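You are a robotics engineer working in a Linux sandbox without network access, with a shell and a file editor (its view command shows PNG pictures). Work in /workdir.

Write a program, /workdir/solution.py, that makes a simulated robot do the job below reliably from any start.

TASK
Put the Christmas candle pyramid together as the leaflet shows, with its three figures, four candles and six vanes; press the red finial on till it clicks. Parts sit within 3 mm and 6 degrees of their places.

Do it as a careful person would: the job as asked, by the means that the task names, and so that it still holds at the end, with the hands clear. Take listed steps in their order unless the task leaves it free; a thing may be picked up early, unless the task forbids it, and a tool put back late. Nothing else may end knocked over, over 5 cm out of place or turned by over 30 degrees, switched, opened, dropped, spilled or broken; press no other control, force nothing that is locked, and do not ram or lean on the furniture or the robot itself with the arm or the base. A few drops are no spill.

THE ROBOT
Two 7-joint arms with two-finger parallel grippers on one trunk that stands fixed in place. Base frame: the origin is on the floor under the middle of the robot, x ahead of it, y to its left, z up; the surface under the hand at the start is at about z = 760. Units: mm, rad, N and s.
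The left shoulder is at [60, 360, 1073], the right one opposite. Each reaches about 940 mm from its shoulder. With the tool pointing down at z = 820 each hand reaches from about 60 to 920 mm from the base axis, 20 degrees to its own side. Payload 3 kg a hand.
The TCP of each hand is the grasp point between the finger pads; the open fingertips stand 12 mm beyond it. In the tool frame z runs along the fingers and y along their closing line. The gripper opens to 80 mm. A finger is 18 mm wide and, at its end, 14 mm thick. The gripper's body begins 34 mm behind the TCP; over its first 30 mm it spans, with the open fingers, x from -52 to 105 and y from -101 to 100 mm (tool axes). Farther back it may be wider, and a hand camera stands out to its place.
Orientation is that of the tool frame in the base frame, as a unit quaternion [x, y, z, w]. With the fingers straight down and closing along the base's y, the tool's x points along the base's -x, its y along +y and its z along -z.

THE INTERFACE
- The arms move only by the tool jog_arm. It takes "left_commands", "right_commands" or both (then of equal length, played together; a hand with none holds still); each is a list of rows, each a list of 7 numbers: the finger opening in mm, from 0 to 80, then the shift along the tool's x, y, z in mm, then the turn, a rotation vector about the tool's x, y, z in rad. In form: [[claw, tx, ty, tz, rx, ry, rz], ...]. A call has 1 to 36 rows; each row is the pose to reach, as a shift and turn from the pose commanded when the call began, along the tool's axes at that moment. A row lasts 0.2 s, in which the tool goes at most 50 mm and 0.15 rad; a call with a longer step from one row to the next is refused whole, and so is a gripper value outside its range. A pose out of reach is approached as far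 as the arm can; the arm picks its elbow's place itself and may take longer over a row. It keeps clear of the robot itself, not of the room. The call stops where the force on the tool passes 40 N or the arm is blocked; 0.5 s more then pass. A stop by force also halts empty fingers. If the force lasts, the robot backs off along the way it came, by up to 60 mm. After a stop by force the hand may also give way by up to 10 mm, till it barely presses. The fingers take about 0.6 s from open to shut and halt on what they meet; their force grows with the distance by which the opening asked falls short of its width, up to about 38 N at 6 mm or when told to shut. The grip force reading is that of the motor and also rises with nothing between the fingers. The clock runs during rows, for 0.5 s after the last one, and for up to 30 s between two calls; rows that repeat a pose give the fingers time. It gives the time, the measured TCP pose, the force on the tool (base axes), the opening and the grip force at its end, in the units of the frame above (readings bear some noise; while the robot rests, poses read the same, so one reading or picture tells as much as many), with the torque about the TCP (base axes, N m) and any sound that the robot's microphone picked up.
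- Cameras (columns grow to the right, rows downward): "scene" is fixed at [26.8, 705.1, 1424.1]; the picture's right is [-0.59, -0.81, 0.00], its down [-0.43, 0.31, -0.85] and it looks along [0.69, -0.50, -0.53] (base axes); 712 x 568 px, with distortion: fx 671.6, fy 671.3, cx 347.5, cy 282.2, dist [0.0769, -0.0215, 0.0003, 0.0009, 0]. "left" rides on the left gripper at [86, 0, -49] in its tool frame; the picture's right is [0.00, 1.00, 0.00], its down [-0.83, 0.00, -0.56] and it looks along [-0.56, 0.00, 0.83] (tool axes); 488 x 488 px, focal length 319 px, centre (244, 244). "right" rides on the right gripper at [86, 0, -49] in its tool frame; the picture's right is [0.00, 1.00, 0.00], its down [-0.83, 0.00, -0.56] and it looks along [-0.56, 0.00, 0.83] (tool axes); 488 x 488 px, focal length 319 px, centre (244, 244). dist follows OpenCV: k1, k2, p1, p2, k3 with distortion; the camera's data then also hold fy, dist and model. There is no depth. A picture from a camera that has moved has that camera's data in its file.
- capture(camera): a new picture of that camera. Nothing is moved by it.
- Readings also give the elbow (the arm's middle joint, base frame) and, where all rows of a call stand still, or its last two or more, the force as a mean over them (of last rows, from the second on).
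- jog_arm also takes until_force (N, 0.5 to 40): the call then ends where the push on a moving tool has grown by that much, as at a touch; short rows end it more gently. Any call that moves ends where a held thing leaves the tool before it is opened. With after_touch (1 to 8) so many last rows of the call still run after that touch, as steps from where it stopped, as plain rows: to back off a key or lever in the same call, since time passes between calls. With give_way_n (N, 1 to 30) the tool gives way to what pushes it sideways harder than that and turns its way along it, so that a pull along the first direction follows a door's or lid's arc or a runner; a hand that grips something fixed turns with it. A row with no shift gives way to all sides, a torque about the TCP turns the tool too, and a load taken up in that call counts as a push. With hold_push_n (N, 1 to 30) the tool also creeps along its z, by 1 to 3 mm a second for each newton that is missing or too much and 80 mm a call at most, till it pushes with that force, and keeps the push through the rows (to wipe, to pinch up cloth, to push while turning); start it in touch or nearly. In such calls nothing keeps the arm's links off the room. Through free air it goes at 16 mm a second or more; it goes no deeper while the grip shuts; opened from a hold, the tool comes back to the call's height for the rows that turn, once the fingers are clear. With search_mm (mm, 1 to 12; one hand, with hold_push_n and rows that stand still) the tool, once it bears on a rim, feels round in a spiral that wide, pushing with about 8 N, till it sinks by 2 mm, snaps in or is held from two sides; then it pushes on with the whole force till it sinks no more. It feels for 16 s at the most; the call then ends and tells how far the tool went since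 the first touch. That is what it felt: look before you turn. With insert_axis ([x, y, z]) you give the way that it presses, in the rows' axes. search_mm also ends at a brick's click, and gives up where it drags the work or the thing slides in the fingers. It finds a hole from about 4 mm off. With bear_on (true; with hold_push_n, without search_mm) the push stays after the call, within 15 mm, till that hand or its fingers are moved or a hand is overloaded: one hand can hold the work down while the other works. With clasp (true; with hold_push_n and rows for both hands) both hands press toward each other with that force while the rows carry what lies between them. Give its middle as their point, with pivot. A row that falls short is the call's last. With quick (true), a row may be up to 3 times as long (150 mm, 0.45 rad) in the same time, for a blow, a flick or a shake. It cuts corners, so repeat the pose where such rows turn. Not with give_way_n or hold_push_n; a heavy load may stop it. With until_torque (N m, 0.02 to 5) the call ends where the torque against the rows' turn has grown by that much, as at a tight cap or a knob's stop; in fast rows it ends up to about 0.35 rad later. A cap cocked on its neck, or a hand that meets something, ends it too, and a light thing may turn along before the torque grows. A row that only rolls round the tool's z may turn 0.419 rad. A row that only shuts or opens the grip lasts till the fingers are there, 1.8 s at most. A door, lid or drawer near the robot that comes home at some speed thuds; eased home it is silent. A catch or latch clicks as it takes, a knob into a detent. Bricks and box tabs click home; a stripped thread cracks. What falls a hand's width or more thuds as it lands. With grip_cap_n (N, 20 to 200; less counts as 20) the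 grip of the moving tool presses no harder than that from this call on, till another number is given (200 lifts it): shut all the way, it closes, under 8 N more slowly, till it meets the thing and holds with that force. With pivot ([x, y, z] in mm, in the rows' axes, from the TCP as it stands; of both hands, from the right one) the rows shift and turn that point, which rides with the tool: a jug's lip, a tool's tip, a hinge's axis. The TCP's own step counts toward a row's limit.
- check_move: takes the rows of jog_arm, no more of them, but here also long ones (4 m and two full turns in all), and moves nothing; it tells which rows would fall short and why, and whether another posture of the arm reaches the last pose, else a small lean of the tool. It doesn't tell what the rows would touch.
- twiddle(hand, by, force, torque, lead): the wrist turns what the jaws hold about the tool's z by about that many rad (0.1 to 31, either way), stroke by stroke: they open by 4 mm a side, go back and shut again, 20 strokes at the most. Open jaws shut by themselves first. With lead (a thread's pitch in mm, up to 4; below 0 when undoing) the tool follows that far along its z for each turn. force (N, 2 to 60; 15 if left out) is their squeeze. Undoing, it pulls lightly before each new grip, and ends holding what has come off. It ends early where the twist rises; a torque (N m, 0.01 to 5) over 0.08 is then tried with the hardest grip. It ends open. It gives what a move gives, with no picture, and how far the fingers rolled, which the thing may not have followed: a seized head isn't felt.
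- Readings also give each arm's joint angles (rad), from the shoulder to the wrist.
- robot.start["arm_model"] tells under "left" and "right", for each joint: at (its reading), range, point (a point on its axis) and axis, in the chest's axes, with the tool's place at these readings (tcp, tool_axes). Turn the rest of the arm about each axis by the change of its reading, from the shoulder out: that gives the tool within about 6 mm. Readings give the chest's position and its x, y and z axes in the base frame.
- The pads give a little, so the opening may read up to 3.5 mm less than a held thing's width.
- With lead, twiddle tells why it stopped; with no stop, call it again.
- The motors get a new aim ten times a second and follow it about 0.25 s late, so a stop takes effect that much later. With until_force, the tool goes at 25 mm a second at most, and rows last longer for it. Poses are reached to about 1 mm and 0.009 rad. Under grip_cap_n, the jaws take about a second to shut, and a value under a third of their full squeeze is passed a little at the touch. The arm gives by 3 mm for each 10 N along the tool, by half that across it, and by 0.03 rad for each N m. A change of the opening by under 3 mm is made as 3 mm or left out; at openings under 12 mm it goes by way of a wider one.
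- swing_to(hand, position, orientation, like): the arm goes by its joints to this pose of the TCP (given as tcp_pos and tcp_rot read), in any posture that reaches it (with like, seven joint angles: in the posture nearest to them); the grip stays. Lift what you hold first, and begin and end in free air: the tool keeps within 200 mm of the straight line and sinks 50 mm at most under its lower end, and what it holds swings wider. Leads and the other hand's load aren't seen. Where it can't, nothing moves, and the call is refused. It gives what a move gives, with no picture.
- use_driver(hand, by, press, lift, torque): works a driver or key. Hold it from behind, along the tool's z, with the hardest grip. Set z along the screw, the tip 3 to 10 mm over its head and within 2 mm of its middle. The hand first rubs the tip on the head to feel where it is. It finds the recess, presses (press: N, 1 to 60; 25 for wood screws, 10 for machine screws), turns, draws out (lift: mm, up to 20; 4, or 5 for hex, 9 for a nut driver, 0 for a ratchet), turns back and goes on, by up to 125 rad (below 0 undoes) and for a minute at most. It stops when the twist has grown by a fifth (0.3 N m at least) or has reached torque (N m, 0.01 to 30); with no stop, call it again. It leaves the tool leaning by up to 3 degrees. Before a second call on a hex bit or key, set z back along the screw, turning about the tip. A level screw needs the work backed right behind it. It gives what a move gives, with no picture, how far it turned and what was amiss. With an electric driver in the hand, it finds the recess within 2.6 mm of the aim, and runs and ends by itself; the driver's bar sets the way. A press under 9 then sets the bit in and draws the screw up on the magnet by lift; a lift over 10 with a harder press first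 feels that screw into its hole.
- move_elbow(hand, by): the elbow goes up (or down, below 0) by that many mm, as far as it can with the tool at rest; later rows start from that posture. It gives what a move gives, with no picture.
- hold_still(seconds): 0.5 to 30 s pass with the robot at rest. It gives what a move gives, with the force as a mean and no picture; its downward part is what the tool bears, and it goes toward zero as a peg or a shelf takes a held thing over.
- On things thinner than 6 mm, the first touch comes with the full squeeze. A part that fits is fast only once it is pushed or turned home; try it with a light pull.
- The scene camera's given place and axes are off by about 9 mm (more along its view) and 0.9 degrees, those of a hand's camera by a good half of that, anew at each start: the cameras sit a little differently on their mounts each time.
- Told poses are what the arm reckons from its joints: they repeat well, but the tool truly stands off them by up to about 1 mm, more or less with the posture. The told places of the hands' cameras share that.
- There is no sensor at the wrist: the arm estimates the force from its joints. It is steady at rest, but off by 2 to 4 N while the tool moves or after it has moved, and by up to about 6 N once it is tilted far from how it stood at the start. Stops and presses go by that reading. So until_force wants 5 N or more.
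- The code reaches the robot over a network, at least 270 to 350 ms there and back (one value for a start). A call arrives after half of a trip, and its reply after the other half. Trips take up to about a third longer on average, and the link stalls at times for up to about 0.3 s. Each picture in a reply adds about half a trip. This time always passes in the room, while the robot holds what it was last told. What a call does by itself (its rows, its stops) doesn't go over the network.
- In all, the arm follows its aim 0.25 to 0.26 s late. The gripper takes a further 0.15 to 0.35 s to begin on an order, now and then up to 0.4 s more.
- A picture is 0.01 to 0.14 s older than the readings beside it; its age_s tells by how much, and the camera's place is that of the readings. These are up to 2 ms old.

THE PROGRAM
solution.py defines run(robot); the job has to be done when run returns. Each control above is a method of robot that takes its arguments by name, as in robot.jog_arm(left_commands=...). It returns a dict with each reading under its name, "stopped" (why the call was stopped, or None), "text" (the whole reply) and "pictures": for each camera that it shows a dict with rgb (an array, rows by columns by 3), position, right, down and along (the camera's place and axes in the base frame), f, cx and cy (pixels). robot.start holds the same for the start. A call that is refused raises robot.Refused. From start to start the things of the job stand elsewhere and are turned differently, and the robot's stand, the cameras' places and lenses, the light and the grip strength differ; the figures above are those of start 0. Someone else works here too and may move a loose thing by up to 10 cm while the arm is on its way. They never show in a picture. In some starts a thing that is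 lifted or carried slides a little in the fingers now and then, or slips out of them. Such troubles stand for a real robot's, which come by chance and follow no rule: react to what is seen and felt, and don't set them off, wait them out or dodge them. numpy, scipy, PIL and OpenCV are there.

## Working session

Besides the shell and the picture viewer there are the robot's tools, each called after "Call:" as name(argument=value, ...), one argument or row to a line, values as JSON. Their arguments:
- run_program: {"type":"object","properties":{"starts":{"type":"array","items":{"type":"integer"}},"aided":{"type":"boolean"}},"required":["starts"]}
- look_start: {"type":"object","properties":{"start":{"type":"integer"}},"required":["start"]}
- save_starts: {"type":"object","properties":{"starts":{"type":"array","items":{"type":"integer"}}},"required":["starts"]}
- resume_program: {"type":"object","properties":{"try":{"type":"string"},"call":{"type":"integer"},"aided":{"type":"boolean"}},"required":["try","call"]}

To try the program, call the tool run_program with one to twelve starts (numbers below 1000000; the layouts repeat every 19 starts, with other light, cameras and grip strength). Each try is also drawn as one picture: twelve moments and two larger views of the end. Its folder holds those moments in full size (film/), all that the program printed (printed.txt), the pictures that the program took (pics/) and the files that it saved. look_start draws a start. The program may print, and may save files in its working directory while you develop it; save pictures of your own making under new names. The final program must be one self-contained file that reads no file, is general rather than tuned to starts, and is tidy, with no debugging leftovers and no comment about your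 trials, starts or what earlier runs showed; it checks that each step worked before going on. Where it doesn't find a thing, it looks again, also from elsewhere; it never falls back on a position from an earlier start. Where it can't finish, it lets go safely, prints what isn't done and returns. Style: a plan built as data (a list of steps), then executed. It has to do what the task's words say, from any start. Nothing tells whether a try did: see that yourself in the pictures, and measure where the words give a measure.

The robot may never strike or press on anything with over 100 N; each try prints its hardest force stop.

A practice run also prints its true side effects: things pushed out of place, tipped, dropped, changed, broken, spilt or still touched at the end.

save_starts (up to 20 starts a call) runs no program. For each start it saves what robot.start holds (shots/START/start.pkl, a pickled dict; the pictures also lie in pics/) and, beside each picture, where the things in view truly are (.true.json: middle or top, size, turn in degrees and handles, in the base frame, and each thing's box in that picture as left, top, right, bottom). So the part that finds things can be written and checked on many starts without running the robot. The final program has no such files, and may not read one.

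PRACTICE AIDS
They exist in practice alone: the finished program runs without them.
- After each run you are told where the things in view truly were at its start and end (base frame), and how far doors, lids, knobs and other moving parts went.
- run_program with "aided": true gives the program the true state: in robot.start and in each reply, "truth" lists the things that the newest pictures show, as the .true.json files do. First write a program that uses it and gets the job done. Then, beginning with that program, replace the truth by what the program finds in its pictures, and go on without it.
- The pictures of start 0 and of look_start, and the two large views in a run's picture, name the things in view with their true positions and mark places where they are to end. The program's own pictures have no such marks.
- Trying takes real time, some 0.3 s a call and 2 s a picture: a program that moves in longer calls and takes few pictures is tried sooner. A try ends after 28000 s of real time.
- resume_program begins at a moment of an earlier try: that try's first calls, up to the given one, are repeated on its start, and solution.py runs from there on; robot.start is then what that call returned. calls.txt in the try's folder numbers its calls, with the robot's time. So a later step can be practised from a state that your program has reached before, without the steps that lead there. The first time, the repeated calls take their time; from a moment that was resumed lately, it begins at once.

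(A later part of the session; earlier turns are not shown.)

```bash
cd /workdir; cat src/a_geom.py src/c_parts.py
```

```text
import contextlib
import functools
import heapq
import itertools

import cv2
import numpy as np
from scipy.spatial import ConvexHull, cKDTree
from scipy.spatial.transform import Rotation

# ---------------------------------------------------------------- poses (4 x 4, mm; angles in degrees)

UP = np.array([0.0, 0.0, 1.0])


def shift(x=0.0, y=0.0, z=0.0):
    pose = np.eye(4)
    pose[:3, 3] = x, y, z
    return pose


def turn(axis, degrees):
    pose = np.eye(4)
    i, j = {'x': (1, 2), 'y': (2, 0), 'z': (0, 1)}[axis]
    c, s = np.cos(np.radians(degrees)), np.sin(np.radians(degrees))
    pose[i, i], pose[i, j], pose[j, i], pose[j, j] = c, -s, s, c
    return pose


def pose_of(rotation, position):
    pose = np.eye(4)
    pose[:3, :3], pose[:3, 3] = rotation, position
    return pose


def from_vector(vector):
    """The pose for a shift and a rotation vector (rad)."""
    return pose_of(cv2.Rodrigues(np.array(vector[3:], float))[0], vector[:3])


def to_vector(pose):
    return np.r_[pose[:3, 3], Rotation.from_matrix(pose[:3, :3]).as_rotvec()]


def inv(pose):
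    return pose_of(pose[:3, :3].T, -pose[:3, :3].T @ pose[:3, 3])


def apply(pose, points):
    points = np.asarray(points, float)
    return (pose[:3, :3] @ points.reshape(-1, 3).T + pose[:3, 3:]).T.reshape(points.shape)


def unit(vectors):
    return vectors / np.maximum(np.linalg.norm(vectors, axis=-1, keepdims=True), 1e-9)


def yaw_of(pose):
    return np.degrees(np.arctan2(pose[1, 0], pose[0, 0]))


def tilt_of(pose):
    return np.degrees(np.arccos(np.clip(pose[2, 2], -1, 1)))


def angle_between(a, b):
    return np.degrees(np.arccos(np.clip((np.sum(a[:3, :3] * b[:3, :3]) - 1) / 2, -1, 1)))


def distance(a, b):
    return np.linalg.norm(a[:3, 3] - b[:3, 3])


# ---------------------------------------------------------------- shapes

class Shape:
    """A rigid thing: its edges, to match with pictures, and convex solids, to hide things and keep clear of.

    An edge is a row of its two ends, the normals of its two faces and whether it is a crease."""

    def __init__(self, edges=(), solids=()):
        self.edges = np.array(edges, float).reshape(-1, 13)
        self.solids = [np.array(solid, float) for solid in solids]
        self._planes = None

    def __add__(self, other):
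        return Shape(np.vstack([self.edges, other.edges]), self.solids + other.solids)

    def at(self, pose):
        e, rotation = self.edges, pose[:3, :3].T
        edges = np.c_[apply(pose, e[:, :3]), apply(pose, e[:, 3:6]), e[:, 6:9] @ rotation, e[:, 9:12] @ rotation,
                      e[:, 12]]
        return Shape(edges, [apply(pose, solid) for solid in self.solids])

    def copies(self, poses):
        return sum((self.at(pose) for pose in poses), Shape())

    def _prepare(self):
        if self._planes is None:
            groups = [np.unique(ConvexHull(solid).equations.round(5), axis=0) for solid in self.solids]
            self._planes = np.vstack(groups)
            self._starts = np.cumsum([0] + [len(group) for group in groups[:-1]])
            self.corners = np.vstack(self.solids)
            self.low, self.high = self.corners.min(0), self.corners.max(0)
            self.middle, self.radius = (self.low + self.high) / 2, np.linalg.norm(self.high - self.low) / 2
        return self

    def hides(self, eye, points, grow):
        """Which of the points does the shape, grown by so many mm, hide from the eye?"""
        self._prepare()
        hidden = np.zeros(len(points), bool)
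        rays = points - eye
        along = np.clip((rays @ (self.middle - eye)) / (rays * rays).sum(1), 0, 1)
        near = np.linalg.norm(eye + along[:, None] * rays - self.middle, axis=1) < self.radius + 2
        if near.any():
            rate = rays[near] @ self._planes[:, :3].T
            cut = (grow - self._planes[:, :3] @ eye - self._planes[:, 3]) / np.where(rate == 0, 1e-9, rate)
            enter = np.maximum.reduceat(np.where(rate < 0, cut, 0), self._starts, axis=1)
            leave = np.minimum.reduceat(np.where(rate >= 0, cut, 1), self._starts, axis=1)
            hidden[near] = (enter < np.minimum(leave, 1)).any(1)
        return hidden

    def gap(self, points, reach=np.inf):
        """About how far each point is from the shape, below 0 inside; beyond the reach only roughly."""
        self._prepare()
        x, y, z = (np.abs(points[:, k] - self.middle[k]) - (self.high[k] - self.middle[k]) for k in range(3))
        gaps = np.maximum(np.maximum(x, y), z)
        near = gaps < reach
        if near.any():
            heights = self._planes[:, :3] @ points[near].T + self._planes[:, 3:]
            gaps[near] = np.min([group.max(0) for group in np.split(heights, self._starts[1:])], axis=0)
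        return gaps

    @functools.lru_cache(maxsize=200)
    def skin(self, spacing):
        """Points all over the surface, about so far apart."""
        corners, others = [], []
        for solid in self.solids:
            corners.append(solid)
            for triangle in solid[ConvexHull(solid).simplices]:
                steps = int(2 * np.ptp(triangle, axis=0).max() / spacing) + 1
                i, j = np.tril_indices(steps + 1)
                others.append(np.c_[steps - i, i - j, j] @ triangle / steps)
        points = np.vstack(corners + others)
        points = points[np.sort(np.unique(np.round(points / spacing), axis=0, return_index=True)[1])]
        return points[self.gap(points) > -0.5]


def circle(radius, sides=32):
    angles = 2 * np.pi * np.arange(sides) / sides
    return radius * np.c_[np.cos(angles), np.sin(angles)]


def rectangle(length, width, corner=0.0):
    signs = [(1, 1), (-1, 1), (-1, -1), (1, -1)]
    if not corner:
        return np.array(signs) * [length / 2, width / 2]
    arcs = circle(corner, 24)
    return np.array([np.multiply(sign, [length / 2 - corner, width / 2 - corner]) + arcs[(6 * k + i) % 24]
                     for k, sign in enumerate(signs) for i in range(7)])


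def at_height(outline, z):
    return np.c_[outline, np.full(len(outline), z)]


def edge_rows(start, end, normal_a, normal_b):
    normal_a, normal_b = np.broadcast_to(normal_a, start.shape), np.broadcast_to(normal_b, start.shape)
    return np.c_[start, end, normal_a, normal_b, (normal_a * normal_b).sum(1) < np.cos(np.radians(35))]


def loft(rings):
    """A body through level rings that run counter-clockwise; rings that go down again line a bore."""
    rings = np.array(rings, float)
    after = np.roll(rings, -1, axis=1)
    sides = unit(np.cross(after[1:] - rings[:-1], rings[1:] - after[:-1]))
    faces = [-UP] + list(sides) + [UP]
    edges = [edge_rows(rings[k], after[k], faces[k], faces[k + 1]) for k in range(len(rings))]
    edges += [edge_rows(rings[k], rings[k + 1], sides[k], np.roll(sides[k], 1, axis=0)) for k in range(len(sides))]
    solids = [np.vstack(rings[k:k + 2]) for k in range(len(sides)) if rings[k + 1, 0, 2] > rings[k, 0, 2]]
    return Shape(np.vstack(edges), solids)


def lathe(profile, sides=32):
    return loft([at_height(circle(radius, sides), z) for radius, z in profile])


def prism(outline, low, high):
    return loft([at_height(outline, low), at_height(outline, high)])


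def box(x0, x1, y0, y1, z0, z1):
    return prism(rectangle(x1 - x0, y1 - y0) + [(x0 + x1) / 2, (y0 + y1) / 2], z0, z1)


def hole(outline, z, facing=1):
    """The rim of a hole in a level face."""
    ring = at_height(outline, z)
    edges = edge_rows(ring, np.roll(ring, -1, axis=0), facing * UP, facing * UP)
    edges[:, 12] = 1
    return Shape(edges)


def around(count, radius, first=0.0, z=0.0):
    return [turn('z', first + 360 * k / count) @ shift(radius, 0, z) for k in range(count)]


# ---------------------------------------------------------------- the kit, each part upright in its own frame

TABLE = 760.0


class Kind:
    """A sort of thing: its shape, the colours at some of its points, how it can rest, and how it can be gripped.

    likenesses are the turns that leave it looking the same, and spins those that it may have in its seat; heights
    are those over the table at which it may rest. It stands firmly upright unless it is tippy."""

    def __init__(self, name, shape, marks, rests=(np.eye(4),), spins=(np.eye(4),), grips=(), heights=(0, 10),
                 border=(), likenesses=None, tippy=False):
        self.name, self.shape, self.spins, self.grips, self.heights = name, shape, list(spins), list(grips), heights
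        self.likenesses, self.round = likenesses or self.spins, len(spins) >= len(ROUND)
        self.marks = [(colour, np.array(points, float).reshape(-1, 3)) for colour, points in marks]
        self.rests = [shift(0, 0, -apply(rest, shape._prepare().corners)[:, 2].min()) @ rest for rest in rests]
        self.border, self.tippy = border, tippy
        self.colours = {colour for colours, _ in marks for colour in colours.split()}


class Grip:
    """The tool's pose in a part's frame, the part's width between the pads, and how much the grip is disliked.

    Pads that meet a part askew have to span more than that width; settled is the pose once they have squared it up."""

    def __init__(self, pose, width, cost=0.0, span=None, settled=None):
        self.pose, self.width, self.cost, self.span = pose, width, cost, span or width
        self.settled = pose if settled is None else settled


def pinches(frame, width, tilts, cost=0.0, turns=(0,), offsets=(0,)):
    """Grips that close along the frame's y, with the pads' middle at its origin or short of it by an offset."""
    return [Grip(frame @ turn('z', yaw) @ turn('y', 180 + tilt) @ shift(0, 0, -3.5 - offset), width,
                 cost + abs(tilt) / 60 + offset / 4) for yaw in turns for tilt in tilts for offset in offsets]


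class Thing:
    """A thing of some kind, on its parent (another thing or a hand) or else loose in the room.

    Pictures may correct its pose by its slack, along and about the axes of its pivot."""

    def __init__(self, kind, pose):
        self.kind, self.shape = kind, kind.shape._prepare()
        self.put(None, pose)

    def put(self, parent, pose, pivot=None, slack=(2, 2, 0.6, 1.5, 1.5, 3)):
        pivot = shift(*apply(pose, self.shape.middle)) if pivot is None else pivot
        self.parent, self.slack = parent, slack
        self.play, self.rest = Guess(inv(parent.pose) @ pivot if parent else pivot), Guess(inv(pivot) @ pose)

    @property
    def chain(self):
        return (self.parent.chain if self.parent else []) + [self.play, self.rest]

    @property
    def pose(self):
        return chained(self.chain)

    @property
    def middle(self):
        return apply(self.pose, self.shape.middle)


def plate(outline, low, high):
    """A flat piece of which only the upper rim shows well."""
    return Shape([], prism(outline, low, high).solids) + hole(outline, high)


def mirrored(half):
    return np.array([(x, -y) for x, y in half] + half[::-1], float)


def ring_of(count, radius, first=0.0, z=0.0):
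    return [pose[:3, 3] for pose in around(count, radius, first, z)]


def axis_points(*heights):
    return [(0, 0, z) for z in heights]


UPRIGHT, LYING, UPTURNED = np.eye(4), turn('y', 90), turn('x', 180)
ROUND = around(36, 0)
SLIGHT, STEEP = range(-40, 41, 10), range(-90, 91, 10)

CUPS = around(4, 93.5, 45, 19)
PILLAR_HOLES = around(2, 78, 0, 18)
RECESSES = around(3, 40, -90, 11)
SLOTS = around(6, 30, 0, 17)
BLADE, FLAT = shift(0, 0, 11.6) @ turn('x', 30), turn('x', 90) @ turn('y', 90)
FOOT = lathe([(13, 0), (13, 8)], 24)
PILLAR_HALF = [(3.8, 0), (5, 1.2), (5, 11), (10, 11), (10, 22), (6.6, 27), (7.8, 36), (7.8, 62), (7, 72)]
BEAR_SIDE = np.array([(-13.2, 8), (-7.5, 8), (-6.3, 15), (2.3, 15), (3.2, 8), (8.3, 8), (9, 19.5), (16.5, 21.3),
                      (17.5, 23.5), (11.5, 31), (3.8, 32), (-10.5, 31), (-15, 27), (-15.8, 18.5)])
BEAR_BODY = Shape(prism(BEAR_SIDE, -6, 6).edges, [prism(BEAR_SIDE[piece], -6, 6).solids[0] for piece in (
    [0, 1, 2, 13], [3, 4, 5, 6], [2, 3, 6, 9, 10, 11, 12, 13], [6, 7, 8, 9])])
BOARD = turn('y', 27.8)

MAT = Kind('mat', plate(rectangle(269.6, 319.8, 16.2), 0, 10),
           [('grey', at_height(np.vstack([rectangle(250, 300), rectangle(258, 120), rectangle(100, 308)]), 10))],
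           spins=around(2, 0), heights=(0,))
LEAFLET = Kind('leaflet', box(0, 3, -210.5, 210.5, 0, 297).at(BOARD),
               [('grey white', apply(BOARD, [(0, y, 7) for y in (0, -205, -100, 100, 205)]
                                    + [(0, y, z) for y in (-206, 206) for z in (50, 100)]))], heights=(0,),
               border=[(-6, y, 0) for y in (-150, -75, 0, 75, 150)] + [(2, y, 5) for y in (-222, 222)])
PIN_RACK = Kind('pin rack', prism(rectangle(30.3, 304), 0, 13.5),
                [('pale', [(x, y, 13.5) for x in (-11, 11) for y in range(-148, 149, 37)])],
                spins=around(2, 0), heights=(10,))
VANE_RACK = Kind('vane rack', prism(rectangle(28, 301), 0, 15.5),
                 [('brown', [(x, y, 15.5) for x in (-10, 10) for y in (-146, -102, -51, 0, 51, 102, 146)])],
                 spins=around(2, 0), heights=(10,))
BASE = Kind('base', plate(circle(115, 96), 0, 18) + hole(circle(5.3), 0).copies(PILLAR_HOLES)
            + lathe([(16.1, 18), (16.1, 22), (7.3, 22), (6.3, 21), (6.3, 18)])
            + lathe([(16.9, -1), (16.9, 0), (10.5, 0), (10.5, 14), (8.6, 14), (7.4, 12.8), (7.4, 0)]).copies(CUPS),
            [('brass', ring_of(4, 11, 0, 21)), ('brass', ring_of(4, 105, 45, 21) + ring_of(4, 82, 45, 21)),
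             ('dark', ring_of(2, 78, 0, 18))], spins=around(2, 0), heights=(0,))
TURNTABLE = Kind('turntable', lathe([(60.1, 0), (60.1, 11)], 64) + hole(circle(13.45), 0).copies(RECESSES)
                 + lathe([(11.5, 11), (11.5, 30), (7.4, 30), (6.4, 29), (6.4, 11)]) + hole(circle(6.4), 0, -1),
                 [('dark', axis_points(29)), ('white', ring_of(12, 56, 0, 11))], likenesses=around(3, 0),
                 grips=pinches(shift(0, 0, 22), 23, SLIGHT, turns=range(0, 360, 15)))
SPINDLE = Kind('spindle', lathe([(4.8, 0), (6, 1.2), (6, 172), (4, 172), (4, 207), (3, 208)], 24),
               [('brass', axis_points(100, 20, 45, 70, 130, 165, 185, 204))], [UPRIGHT, LYING], ROUND,
               pinches(shift(0, 0, 183), 8, SLIGHT) + pinches(shift(0, 0, 155), 12, STEEP)
               + pinches(shift(0, 0, 100), 12, STEEP, 0.5), tippy=True)
SPRUCE = Kind('spruce', FOOT + lathe([(14.1, 13), (9.7, 29), (12.1, 29), (7, 44), (9.1, 44), (0.7, 66)], 24),
              [('green', axis_points(32, 46, 58) + ring_of(4, 9, 0, 19))], [UPRIGHT, turn('y', 92)], ROUND,
              pinches(shift(0, 0, 32), 23.5, STEEP) + pinches(shift(0, 0, 17.5), 27.5, STEEP, 0.5))
BEAR = Kind('bear', FOOT + BEAR_BODY.at(turn('x', 90)),
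            [('brown', [(x, 0, z) for x, z in ((-3, 22), (-10, 26), (6, 26), (14, 24))]),
             ('brown table', [(x, 0, 29) for x in (0, -10, 9)]),
             ('pale', [(x, y, 6) for x in (0, -5, 5) for y in (-10, 10)]),
             ('pale', [(x, y, 6) for x in (0, -5, 5) for y in (-10, 10)])],
            [UPRIGHT, turn('x', 105), turn('x', -105)],
            grips=pinches(shift(-2, 0, 23), 12, STEEP, turns=(0, 180))
            + pinches(shift(0.9, 0, 24), 33.2, range(-60, 61, 10), 1.0, turns=(90, 270))
            + pinches(shift(0, 0, 3) @ turn('z', 90), 26, range(60, 301, 15), 0.5, turns=(0, 180)))
PILLAR = Kind('pillar', lathe(PILLAR_HALF + [(9, 76)] + [(radius, 152 - z) for radius, z in PILLAR_HALF[::-1]], 24),
              [('pale', axis_points(76, 18, 45, 105, 135, 148))], [UPRIGHT, LYING],
              ROUND + [spin @ shift(0, 0, 152) @ UPTURNED for spin in ROUND],
              pinches(shift(0, 0, 135.5), 20, SLIGHT) + pinches(shift(0, 0, 103), 15.5, STEEP),
              heights=(0, 13), tippy=True)
BEAM = Kind('beam', prism(rectangle(188.5, 28, 12), 0, 12) + sum(
    (hole(circle(6.6), z, facing) + hole(circle(5.4), z, facing).copies(around(2, 78))
     for z, facing in ((12, 1), (0, -1))), Shape()),
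    [('dark', [(x, 0, 12) for x in (0, -78, 78)]),
     ('brown', [(x, y, 12) for x in (-88, -55, -20, 20, 55, 88) for y in (-8, 8)])],
    spins=around(2, 0) + [spin @ shift(0, 0, 12) @ UPTURNED for spin in around(2, 0)], heights=(0, 5, 10),
    grips=sum((pinches(shift(x, 0, 11), 28, SLIGHT, abs(x) / 50) for x in range(-60, 61, 15)), []))
CANDLE = Kind('candle', lathe([(7, 0), (7, 68), (2, 75)], 24) + Shape([], box(-1, 1, -1, 1, 75, 83).solids),
              [('red', axis_points(40, 17, 28, 55, 70))], [UPRIGHT, LYING], ROUND,
              pinches(shift(0, 0, 58), 14, STEEP, offsets=(0, 4)) + pinches(shift(0, 0, 34), 14, STEEP, 0.5)
              + pinches(shift(0, 0, 64), 14, (-80, 80), 1.0, turns=(0, 2.5, 5, 7.5), offsets=(5.3,)))
HUB = Kind('hub', lathe([(42.1, 0), (42.1, 17)], 48) + lathe([(10, 17), (10, 26)]) + hole(circle(4.2), 26)
           + hole(circle(4.2), 0, -1) + hole(rectangle(12.4, 6.5), 0).copies(SLOTS),
           [('dark', ring_of(6, 30, 0, 17)), ('brown', ring_of(6, 37, 30, 17) + ring_of(6, 18, 0, 17))],
           spins=around(6, 0), heights=(0, 5, 10),
           grips=pinches(shift(0, 0, 28), 20, SLIGHT, turns=range(0, 60, 15))
           + pinches(shift(30, 0, 8.5) @ FLAT, 17, (-30, 0, 30), 2.0, turns=(0, 180)))
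VANE = Kind('vane', box(-7.7, 10.8, -5.95, 5.95, 0, 18.1) + box(-5.85, 5.85, -2.9, 2.9, -14.7, 0)
            + prism(mirrored([(10.8, 5.5), (63.5, 18.4), (69.5, 18.15), (74.5, 14.4), (78.4, 9.5), (81.4, 3)]),
                    -0.95, 0.95).at(BLADE),
            [('pale', [(1.5, 0, 12), (-5, 0, 15), (-4, 0, 3), (0, 0, -11)]),
             ('pale', apply(BLADE, [(25, 0, 0), (45, -9, 0), (45, 9, 0), (65, -13, 0), (65, 13, 0), (77, 0, 0)]))],
            [UPRIGHT] + [turn('y', -8) @ turn('x', roll) for roll in (90, -90)] + [turn('x', 160), turn('x', -30)],
            grips=pinches(shift(0.5, 0, 11.5), 11.9, STEEP, turns=(0, 180))
            + pinches(shift(5, 0, 12), 11.9, SLIGHT, 0.3, (0, 180))
            + sum((pinches(shift(0, 0, 1.7) @ turn('x', roll), 32.8, range(-50, 51, 10), turns=(0, 180),
                           offsets=(3.5, 5.5)) for roll in (90, -90)), [])
            + pinches(BLADE @ shift(48) @ FLAT, 1.9, (0,), turns=(0, 180))
            + pinches(BLADE @ shift(58) @ FLAT, 1.9, range(-120, 121, 15), 0.5, (0, 180)), tippy=True)
FINIAL = Kind('finial', lathe([(9.45, 0), (9.45, 20), (4.5, 28), (1, 36)], 24) + hole(circle(4), 0, -1),
              [('red', axis_points(12, 22, 30) + ring_of(4, 6, 0, 4))],
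              [LYING, turn('y', 60), turn('y', 112), UPRIGHT], ROUND,
              pinches(shift(0, 0, 18), 18.9, range(-60, 61, 10), offsets=(0, 3.5))
              + sum((pinches(shift(0, 0, z) @ turn('y', side), 18.9, range(-50, 51, 10), 0.5, offsets=(1.5,))
                     for z in (-2, 8) for side in (90, -90)), []))
```

```bash
cd /workdir; cat src/e_arm.py src/f_room.py
```

```text
# ---------------------------------------------------------------- an arm: its joints, its hand and its camera

SHOULDER = np.array([60.0, -360.0, 1073.0])
LOWEST = np.array([-2.862, -1.728, -2.862, 0.105, -2.862, -0.576, -3.648])
HIGHEST = np.array([2.862, 1.728, 2.862, 3.037, 2.862, 3.124, 2.077])
STRETCHED = 719.0
DOWN = turn('y', 180)
CAMERA = shift(86, 0, -49) @ turn('y', -34.17) @ turn('z', 90)


def mirror(side):
    """The left arm is reckoned as the mirror image of the right one."""
    return np.array([1, -1 if side == 'left' else 1, 1, 1.0])


def links(side, joints):
    """The tool's pose at these joint angles, and balls round the arm (their centres and radii)."""
    q, flip = np.degrees(joints), mirror(side)
    elbow = shift(*SHOULDER) @ turn('z', q[0]) @ turn('y', q[1]) @ turn('z', q[2]) @ shift(82.5, 0, 316)
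    wrist = elbow @ turn('y', q[3]) @ shift(-82.5, 0, 384) @ turn('z', q[4])
    flange = wrist @ turn('y', q[5]) @ shift(-88)
    balls = [(elbow, (0, -35, 0), 75), (elbow, (0, 35, 0), 75), (wrist, (0, 0, -290), 65), (wrist, (0, 0, -200), 70),
             (wrist, (0, -55, -110), 55), (wrist, (0, 55, -110), 55), (wrist, (0, -65, 0), 62), (wrist, (0, 65, 0), 62),
             (wrist, (0, 0, 0), 62), (flange, (30, 0, 0), 55), (flange, (0, 0, -15), 55), (flange, (0, 0, 35), 50)]
    centres = np.array([apply(pose, point) for pose, point, _ in balls]) * flip[:3]
    return (flange @ shift(0, 0, 207) @ turn('z', q[6])) * np.outer(flip, flip), centres, np.array([b[2] for b in balls])


def within_reach(side, tools):
    """A first, rough check of many tool poses at once."""
    flange = tools[:, :3, 3] - 207 * tools[:, :3, 2] - SHOULDER * mirror(side)[:3]
    along = (flange * tools[:, :3, 2]).sum(1)
    return np.hypot(along, np.sqrt((flange ** 2).sum(1) - along ** 2) - 88) < STRETCHED - 5


def postures(side, tools, near=None, samples=72):
    """For each tool pose the easiest joint angles, or those nearest to the given ones, and their cost (inf if none)."""
    tools = np.reshape(tools, (-1, 1, 4, 4)) * np.outer(mirror(side), mirror(side))
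    rolls = np.linspace(LOWEST[6], HIGHEST[6], samples) if near is None else near[6] + np.linspace(-0.9, 0.9, 121)
    q7, branch = np.tile(rolls, 2), np.repeat([1.0, -1.0], len(rolls))

    def mix(angle, a, b):
        return np.cos(angle)[..., None] * a + np.sin(angle)[..., None] * b

    def dot(a, b):
        return (a * b).sum(-1)

    x7, y7, z6, tcp = (tools[..., :3, k] for k in range(4))
    x6, y6 = mix(q7, x7, -y7), mix(q7, y7, x7)
    wrist = tcp - 207 * z6 + 88 * x6 - SHOULDER
    span, upper, lower = np.linalg.norm(wrist, axis=-1), np.hypot(82.5, 316), np.hypot(82.5, 384)
    with np.errstate(invalid='ignore', divide='ignore'):
        q4 = (np.arccos((span ** 2 - upper ** 2 - lower ** 2) / (2 * upper * lower))
              + np.arctan2(82.5, 316) + np.arctan2(82.5, 384))
        across, onward = -82.5 + 82.5 * np.cos(q4) - 316 * np.sin(q4), 384 + 82.5 * np.sin(q4) + 316 * np.cos(q4)
        a, b = dot(wrist, z6), -dot(wrist, x6)
        q6 = np.arctan2(b, a) + branch * np.arccos(onward / np.hypot(a, b))
        z4 = mix(q6, z6, -x6)
        x4 = (wrist - onward[..., None] * z4) / across[..., None]
        y4, x3, z3 = np.cross(z4, x4), mix(q4, x4, z4), mix(q4, z4, -x4)
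        q1, q2 = np.arctan2(z3[..., 1], z3[..., 0]), np.arccos(np.clip(z3[..., 2], -1, 1))
        q3, back = np.arctan2(y4[..., 2], -x3[..., 2]), np.abs(q1) > np.pi / 2
        joints = np.stack([q1 - back * np.pi * np.sign(q1), np.where(back, -q2, q2), q3 - back * np.pi * np.sign(q3), q4,
                           np.arctan2(-dot(y6, x4), dot(y6, y4)), q6, q7 + 0 * q6], -1)
        spare = np.minimum(joints - LOWEST, HIGHEST - joints)
        elbow = SHOULDER + 316 * z3 + 82.5 * x3
        cost = ((0.12 / spare).sum(-1) + 12 / (STRETCHED - span) + 0.25 * joints[..., 2] ** 2
                + np.maximum(1150 - elbow[..., 2], 0) / 150 + np.maximum(elbow[..., 1] + 260, 0) / 80)
        cost = np.where((spare > 0.1).all(-1) & (span < STRETCHED - 5), cost, np.inf)
    rank = cost if near is None else np.where(np.isfinite(cost), 30 * ((joints - near) ** 2).sum(-1) + cost, np.inf)
    rows, best = np.arange(len(cost)), rank.argmin(1)
    return joints[rows, best], cost[rows, best]


def finger():
    """A finger whose pad's face lies at y = 0; only the edges of its tip are matched with pictures."""
    tip = np.vstack([rectangle(17.7, 34.2, 3.9)[:14] + (0, -5.1), [(-8.85, -5.1), (8.85, -5.1)]])
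    pad = prism(tip, -14.1, 0).at(turn('x', 90))
    shank = [(x, y, z) for x in (-10.5, 10.5) for y, z in ((5, -5), (15, -5), (10, -22), (26, -22), (10, -35), (26, -35))]
    return Shape([], pad.solids + [shank]), prism(tip, -9.2, 0).at(turn('x', 90))


FINGER, PAD = finger()
PALM = Shape([], loft([at_height(rectangle(*size, 9), z)
                       for size, z in (((62, 196), -100), ((47, 204), -72), ((40, 202), -34))]).solids)
FITTINGS = Shape([], (box(-52, -20, -15, 15, -82, -43) + box(-30, 30, -88, 88, -160, -100)
                      + box(-13, 13, -13, 13, -13, 13).at(shift(91, 0, -65) @ turn('y', -34))
                      + lathe([(45, -170), (45, -100)], 16)).solids
                 + [[(x, y, z + dz) for x, z in ((20, -94), (88, -68)) for dz in (-5, 5) for y in (-5, 5)]])
KNUCKLES = np.array([(x, y, z) for x, z in ((-20, -34), (20, -34), (-31, -100), (31, -100)) for y in (-100, -35, 35, 100)]
                    + [(-52, 0, -43), (-52, 0, -82), (109, 0, -68), (95, 0, -47), (-45, 0, -170), (45, 0, -170)], float)


def finger_poses(opening):
    return [turn('z', angle) @ shift(0, opening / 2) for angle in (0, 180)]


@functools.lru_cache(maxsize=None)
def hand_shape(opening):
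    return FINGER.copies(finger_poses(opening)) + PALM + FITTINGS


@functools.lru_cache(maxsize=None)
def hand_points(opening, coarse=False):
    """Points over the hand, and the distance that each has to keep from things."""
    fingers = np.vstack([apply(pose, FINGER.skin(8 if coarse else 3.5)) for pose in finger_poses(opening)])
    palm = np.vstack([shape.skin(16 if coarse else 8) for shape in (PALM, FITTINGS)])
    return np.vstack([fingers, palm]), np.r_[np.where(fingers[:, 2] > -6, 0.6, 1.5), np.full(len(palm), 2.8)]


class Trouble(Exception):
    """A step did not go as it should."""


class Lost(Trouble):
    """A thing is not where it was thought to be."""

    def __init__(self, thing):
        super().__init__(f'the {thing.kind.name} is not where it was')
        self.thing = thing


class Arm:
    """One arm. What it holds has it as its parent.

    told is the tool's pose as the arm reckons it, and aim what it was last asked for in that reckoning. The true
    pose differs by a lasting bias and by the error that pictures have shown since the last swing."""

    def __init__(self, robot, side):
        self.robot, self.side = robot, side
        self.mount, self.bias, self.cast = Guess(CAMERA), Guess(np.eye(4)), np.zeros(3)
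        self.opening, self.held = 80.0, None
        self.note(robot.start, np.eye(4))
        self.aim, self.lag, self.offsets = self.told, np.eye(4), []

    @property
    def pose(self):
        return chained(self.chain)

    @property
    def error(self):
        return self.chain[0].pose @ inv(self.told)

    def reckoned(self, pose):
        return self.lag @ inv(self.error) @ pose @ inv(self.bias.pose)

    def note(self, reply, error):
        def read(name):
            return np.array(reply[f'{self.side}_{name}'], float)

        self.told = pose_of(Rotation.from_quat(read('tcp_rot')).as_matrix(), read('tcp_pos'))
        self.chain, self.reply = [Guess(error @ self.told), self.bias], reply
        self.joints, self.force, self.width = read('joint angles'), read('force'), float(read('grip_width'))

    def call(self, control, **arguments):
        try:
            return getattr(self.robot, control)(**arguments)
        except self.robot.Refused as refusal:
            raise Trouble(f'{control} was refused: {refusal}') from refusal

    def jog(self, aims, **options):
        """Runs through the aims, one a row; tells whether it was stopped on the way."""
        for first in range(0, len(aims), 36):
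            part = aims[first:first + 36]
            rows = [[float(self.opening)] + to_vector(inv(self.aim) @ aim).tolist() for aim in part]
            self.note(self.call('jog_arm', **{f'{self.side}_commands': rows}, **options), self.error)
            self.aim = part[-1]
            if self.reply['stopped'] or distance(self.aim, self.told) > 12:
                self.aim = self.told
                self.check_load()
                return True
        return False

    def check_load(self):
        if self.held and 'left the tool' in str(self.reply['stopped']):
            raise Lost(self.held)

    def go(self, *legs, opening=None, **options):
        """Sets the opening, then goes straight along legs, each a pose and the mm a row; tells whether it was stopped."""
        aims = [self.aim] * (1 if opening in (None, self.opening) else 2)
        self.opening = self.opening if opening is None else opening
        for pose, step in legs:
            start = aims[-1]
            whole = to_vector(inv(start) @ self.reckoned(pose))
            count = int(max(np.linalg.norm(whole[:3]) / step, np.linalg.norm(whole[3:]) / min(0.12, step / 100))) + 1
            aims += [start @ from_vector(whole * k / count) for k in range(1, count + 1)]
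        return self.jog(aims[1:], **options)

    def line(self, *legs, **options):
        """Goes along a way on which it should meet nothing."""
        if self.go(*legs, **options):
            raise Trouble(f'the {self.side} hand was stopped: {self.reply["stopped"]}')

    def swing(self, joints, pose):
        tool, self.lag = pose @ inv(self.bias.pose), np.eye(4)
        self.note(self.call('swing_to', hand=self.side, position=tool[:3, 3].tolist(), like=joints.tolist(),
                            orientation=Rotation.from_matrix(tool[:3, :3]).as_quat().tolist()), np.eye(4))
        self.aim = tool if distance(tool, self.told) < 5 else self.told
        self.check_load()
        if self.aim is not tool or self.reply['stopped']:
            raise Trouble(f'the {self.side} arm did not arrive: {self.reply["stopped"]}')

    def picture(self):
        """Takes a picture, which also tells the tool's pose more finely than the readings do."""
        data, error = self.call('capture', camera=self.side)['pictures'][self.side], self.error
        axes = Rotation.from_matrix(np.c_[data['right'], data['down'], data['along']]).as_matrix()
        camera = pose_of(axes, data['position'])
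        self.offsets.append((inv(self.told @ CAMERA) @ camera)[2, 3])
        self.told = camera @ inv(CAMERA @ shift(0, 0, np.mean(self.offsets[:8])))
        self.chain[0].pose = error @ self.told
        return Picture(data, self.chain + [self.mount], cast=self.cast)


# ---------------------------------------------------------------- getting about without touching anything

MARGIN = 22.0
TABLE_TOP = box(530, 1500, -900, 900, TABLE - 60, TABLE)
BEYOND = box(1040, 1500, -900, 900, TABLE, TABLE + 320)
UNSEEN = box(530, 1500, -900, 900, TABLE, TABLE + 100) + box(810, 1500, -900, 900, TABLE, TABLE + 230)
VIEW_GRID = np.array(list(itertools.product(range(0, 360, 15), (10, 22, 34, 46, 58, 72), (135, 160, 190, 230, 280, 350, 450),
                                            (0, -35, 35, -75, 75, -125, 125, 180))), float)
VIEWS = np.array([turn('z', azimuth) @ turn('y', -elevation) @ shift(span) @ turn('y', -90) @ turn('z', roll - 90)
                  for azimuth, elevation, span, roll in VIEW_GRID])


@functools.lru_cache(maxsize=None)
def ball(radius):
    rings = [at_height(circle(radius * np.cos(angle), 10), radius * np.sin(angle)) for angle in np.linspace(-1.3, 1.3, 6)]
    return Shape([], [np.vstack(rings)])


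def arm_bodies(side, joints, tool, opening):
    """An arm as shapes and their poses."""
    _, centres, radii = links(side, joints)
    return [(hand_shape(round(opening)), tool)] + [(ball(radius), shift(*centre)) for centre, radius in zip(centres, radii)]


class Space:
    """Bodies to keep clear of, each a shape and its pose."""

    def __init__(self, bodies):
        self.bodies = [(shape._prepare(), pose) for shape, pose in bodies]
        poses = np.array([pose for _, pose in self.bodies])
        middles = np.einsum('bij,bj->bi', poses[:, :3], [np.r_[shape.middle, 1] for shape, _ in self.bodies])
        halves = np.einsum('bij,bj->bi', np.abs(poses[:, :3, :3]), [shape.high - shape.middle for shape, _ in self.bodies])
        self.low, self.high, self.backs = middles - halves, middles + halves, np.linalg.inv(poses)

    def gap(self, points, keep=0.0, reach=MARGIN + 8):
        """The least room between the bodies and balls of radius keep round the points, up to the reach."""
        bound = reach + np.max(keep)
        near = ((self.low < points.max(0) + bound) & (self.high > points.min(0) - bound)).all(1)
        return min([reach] + [(self.bodies[k][0].gap(apply(self.backs[k], points), bound) - keep).min()
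                              for k in np.flatnonzero(near)])

    def screen(self, tools, opening, margin):
        """A first, rough check of many tool poses at once: which may keep the margin?"""
        probes = np.vstack([KNUCKLES] + [(0, side * (opening / 2 + 8), 10) for side in (-1, 1) if opening])
        points = (tools[:, :3] @ np.c_[probes, np.ones(len(probes))].T).transpose(1, 0, 2)
        lows, highs, passed = points.min(2).T - margin, points.max(2).T + margin, np.ones(len(tools), bool)
        for (shape, _), back, low, high in zip(self.bodies, self.backs, self.low, self.high):
            near = passed & ((low < highs) & (high > lows)).all(1)
            gaps = shape.gap(apply(back, points[:, near].reshape(3, -1).T), margin)
            passed[near] = gaps.reshape(-1, len(probes)).min(1) >= margin
        return passed

    def hand_gap(self, tool, opening, coarse=False, reach=MARGIN + 8):
        points, keep = hand_points(round(opening), coarse)
        return self.gap(apply(tool, points), keep, reach)

    def arm_gap(self, side, joints):
        return self.gap(*links(side, joints)[1:])

    def lets_pass(self, side, joints, opening, load=None, margin=MARGIN):
        """Is the arm in free air, with the points of its load in the tool's frame?"""
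        tool, centres, radii = links(side, joints)
        return (self.gap(centres, radii, margin) > margin / 2 and self.hand_gap(tool, opening, True, margin) >= margin
                and (load is None or self.gap(apply(tool, load), 0.0, margin) >= margin))

    def hides(self, eye, points):
        hidden = np.zeros(len(points), bool)
        for (shape, _), back in zip(self.bodies, self.backs):
            hidden |= shape.hides(apply(back, eye), apply(back, points), 0.0)
        return hidden


def way_out(space, side, tool, joints, opening, load=None, least=0.0):
    """The end of a straight way from a tight place into free air, as the tool's pose and the joint angles."""
    back = unit((SHOULDER * mirror(side)[:3] - tool[:3, 3]) * (1, 1, 0))
    headings = [-tool[:3, 2], UP, unit(UP + back), back, unit(UP - tool[:3, 2])]
    for heading in headings if load is None else [UP] + headings[2:] + headings[:1]:
        gone = 0.0
        while gone < 200:
            pose = shift(*gone * heading) @ tool
            gap = min(space.hand_gap(pose, opening), MARGIN + 8 if load is None else space.gap(apply(pose, load)))
            if gap < 0 < gone:
                break
            if gap > MARGIN + 4 and gone >= least:
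                (after,), (cost,) = postures(side, pose, joints)
                if cost == np.inf or np.abs(after - joints).max() > 0.8:
                    break
                if space.lets_pass(side, after, opening, load):
                    return pose, after
            gone += np.clip(gap, 4, 12)
    return None


def route(space, side, start, goal, opening, load, margin):
    """Joint angles to swing through, in free air all the way; None if there are none."""

    def clear(a, b):
        ends = [links(side, q)[0][:3, 3] for q in (a, b)]
        count = int(np.abs(b - a) @ (30, 30, 20, 20, 10, 12, 5)) + 2
        for share in sorted(np.linspace(0, 1, count + 1)[1:-1], key=lambda share: (share * 7.3) % 1):
            joints = a + share * (b - a)
            tcp = links(side, joints)[0][:3, 3]
            if (tcp[2] < min(ends[0][2], ends[1][2]) - 40 or np.linalg.norm(tcp - np.dot((1 - share, share), ends)) > 180
                    or not space.lets_pass(side, joints, opening, load, margin)):
                return False
        return True

    nodes = [start, goal]
    for joints in (start, goal, (start + goal) / 2):
        moves = [shift(-back, 0, up) for back, up in ((0, 70), (70, 0), (70, 110), (160, 40), (150, 190))]
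        found, costs = postures(side, np.array(moves) @ links(side, joints)[0], joints)
        nodes += list(found[costs < np.inf])
    nodes += list(postures(side, [shift(x, y * mirror(side)[1], z) @ DOWN for x, y, z in (
        (560, -380, 1100), (560, -100, 1120), (420, -250, 1050))])[0])
    nodes = nodes[:2] + [joints for joints in nodes[2:] if space.lets_pass(side, joints, opening, load)]
    queue, reached = [(0.0, 0.0, (0,))], set()
    while queue:
        _, spent, path = heapq.heappop(queue)
        if path[-1] in reached or len(path) > 1 and not clear(nodes[path[-2]], nodes[path[-1]]):
            continue
        if path[-1] == 1:
            return [nodes[k] for k in path[1:]]
        reached.add(path[-1])
        for k in set(range(len(nodes))) - reached:
            cost = spent + 1 + np.linalg.norm(nodes[k] - nodes[path[-1]])
            heapq.heappush(queue, (cost + (k != 1) + np.linalg.norm(nodes[k] - goal), cost, path + (k,)))
    return None


class Bench:
    """The two arms and the things that they know of."""

    def __init__(self, robot):
        self.arms = [Arm(robot, 'left'), Arm(robot, 'right')]
        self.things, self.fixed = [], [TABLE_TOP, BEYOND, UNSEEN]

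    def other(self, arm):
        return self.arms[arm is self.arms[0]]

    def all_of(self, kind):
        return [thing for thing in self.things if thing.kind is kind]

    def bodies(self, but=()):
        """What stands on the table, as shapes and their poses."""
        return [(shape, np.eye(4)) for shape in self.fixed] + [
            (thing.shape, thing.pose) for thing in self.things if thing.parent not in self.arms and thing not in but]

    def space(self, arm, but=()):
        """All that is in an arm's way, the other arm and its load included."""
        other = self.other(arm)
        load = [(other.held.shape, other.held.pose)] if other.held and other.held not in but else []
        return Space(self.bodies(but) + load + arm_bodies(other.side, other.joints, other.pose, other.width))

    def load(self, arm):
        return arm.held and apply(inv(arm.pose) @ arm.held.pose, arm.held.shape.skin(6))

    def clear_off(self, arm):
        """Brings a hand that is close to something into free air."""
        space, load = self.space(arm), self.load(arm)
        if not space.lets_pass(arm.side, arm.joints, arm.width, load, MARGIN - 6):
            way = way_out(space, arm.side, arm.pose, arm.joints, arm.width, load)
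            arm.line((way[0] if way else shift(*-15 * arm.pose[:3, 2] + 25 * UP) @ arm.pose, 5), until_force=14)

    def park(self, arm):
        tool = shift(500, -440 * mirror(arm.side)[1], 1080) @ DOWN
        if distance(tool, arm.pose) > 20:
            self.travel(arm, tool, postures(arm.side, tool)[0][0], insist=False)

    def travel(self, arm, tool, joints, insist=True):
        """Swings to a pose in free air; if it insists, the other arm makes room where that is needed."""
        self.clear_off(arm)
        space, load = self.space(arm), self.load(arm)
        path = space.lets_pass(arm.side, joints, arm.width, load, MARGIN - 4) and route(
            space, arm.side, arm.joints, joints, arm.width, load, MARGIN - 6)
        if path:
            for via in path[:-1]:
                arm.swing(via, links(arm.side, via)[0])
            arm.swing(joints, tool)
        elif insist:
            self.park(self.other(arm))
            self.travel(arm, tool, joints, insist=False)
        else:
            raise Trouble(f'the {arm.side} arm has no free way')

    def look(self, arm):
        """Takes a picture and notes what is in it."""
        picture, other = arm.picture(), self.other(arm)
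        picture.hands = [(FINGER, each.chain + [Guess(pose)]) for each in self.arms for pose in finger_poses(each.width)]
        picture.hands += [(PALM, arm.chain), (PALM, other.chain), (FITTINGS, other.chain)] + [
            (shape, [Guess(pose)]) for shape, pose in arm_bodies(other.side, other.joints, other.pose, other.width)[1:]
            if picture.inside(picture.project(pose[:3, 3]), -150)]
        picture.covers = [(thing.shape, thing.chain) for thing in self.things]
        return picture

    def watch(self, arm, points, span, earlier=(), keep_off=(), but=(), elevation=45.0):
        """Brings a camera to where it sees the points well, from about so far and from another side than earlier cameras.

        It stays clear of the bodies in keep_off as well; the things in but don't count as being in its sight's way."""
        points = np.reshape(points, (-1, 3))
        target = points.mean(0)
        cameras = np.r_[[arm.pose @ arm.mount.pose], shift(*target) @ VIEWS]
        rays = cameras[:, :3, 3] - target
        spans, rays = np.linalg.norm(rays, axis=1), unit(rays)
        dislike = (3 * np.abs(np.log(spans / span)) + np.abs(np.degrees(np.arcsin(rays[:, 2])) - elevation) / 40
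                   + np.maximum(0, 0.93 + (rays * cameras[:, :3, 2]).sum(1)) * 40
                   + sum(2.5 * (rays @ unit(camera[:3, 3] - target)) ** 4 for camera in earlier))
        space, sight = Space(self.space(arm).bodies + list(keep_off)), Space(
            self.space(arm, but).bodies[len(self.fixed):] + list(keep_off[:1]))
        tools = cameras @ inv(arm.mount.pose)
        order = np.flatnonzero(within_reach(arm.side, tools) & space.screen(tools, arm.width, MARGIN + 3))
        order = order[np.argsort(dislike[order])[:2000]]
        joints, effort = postures(arm.side, tools[order], samples=36)
        joints[order == 0], effort[order == 0] = arm.joints, 0.0
        costs = dislike[order] + 0.5 * effort + 0.12 * np.linalg.norm(joints - arm.joints, axis=1)
        found = []
        for k in np.argsort(costs)[:400]:
            if costs[k] == np.inf or len(found) > 3 and costs[k] > min(found)[0]:
                break
            if space.lets_pass(arm.side, joints[k], arm.width, self.load(arm)):
                camera, tool = cameras[order[k]], tools[order[k]]
                seen = apply(inv(camera), points)
                hidden = (sight.hides(camera[:3, 3], points) | (np.abs(seen[:, :2]).max(1) > 0.72 * seen[:, 2])
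                          | hand_shape(round(arm.width)).hides(CAMERA[:3, 3], apply(inv(tool), points), 2))
                found.append((costs[k] + 5 * hidden.mean(), k))
        for _, k in sorted(found)[:5]:
            if order[k] == 0:
                return
            if route(self.space(arm), arm.side, arm.joints, joints[k], arm.width, self.load(arm), MARGIN - 6):
                return self.travel(arm, tools[order[k]], joints[k], insist=False)
        raise Trouble(f'the {arm.side} camera finds no place to look from')

    def look_round(self, arm, points, span, count, but=(), elevation=50.0):
        pictures = []
        for _ in range(count):
            self.watch(arm, points, span, [picture.pose for picture in pictures], but=but, elevation=elevation)
            pictures.append(self.look(arm))
        return pictures
```

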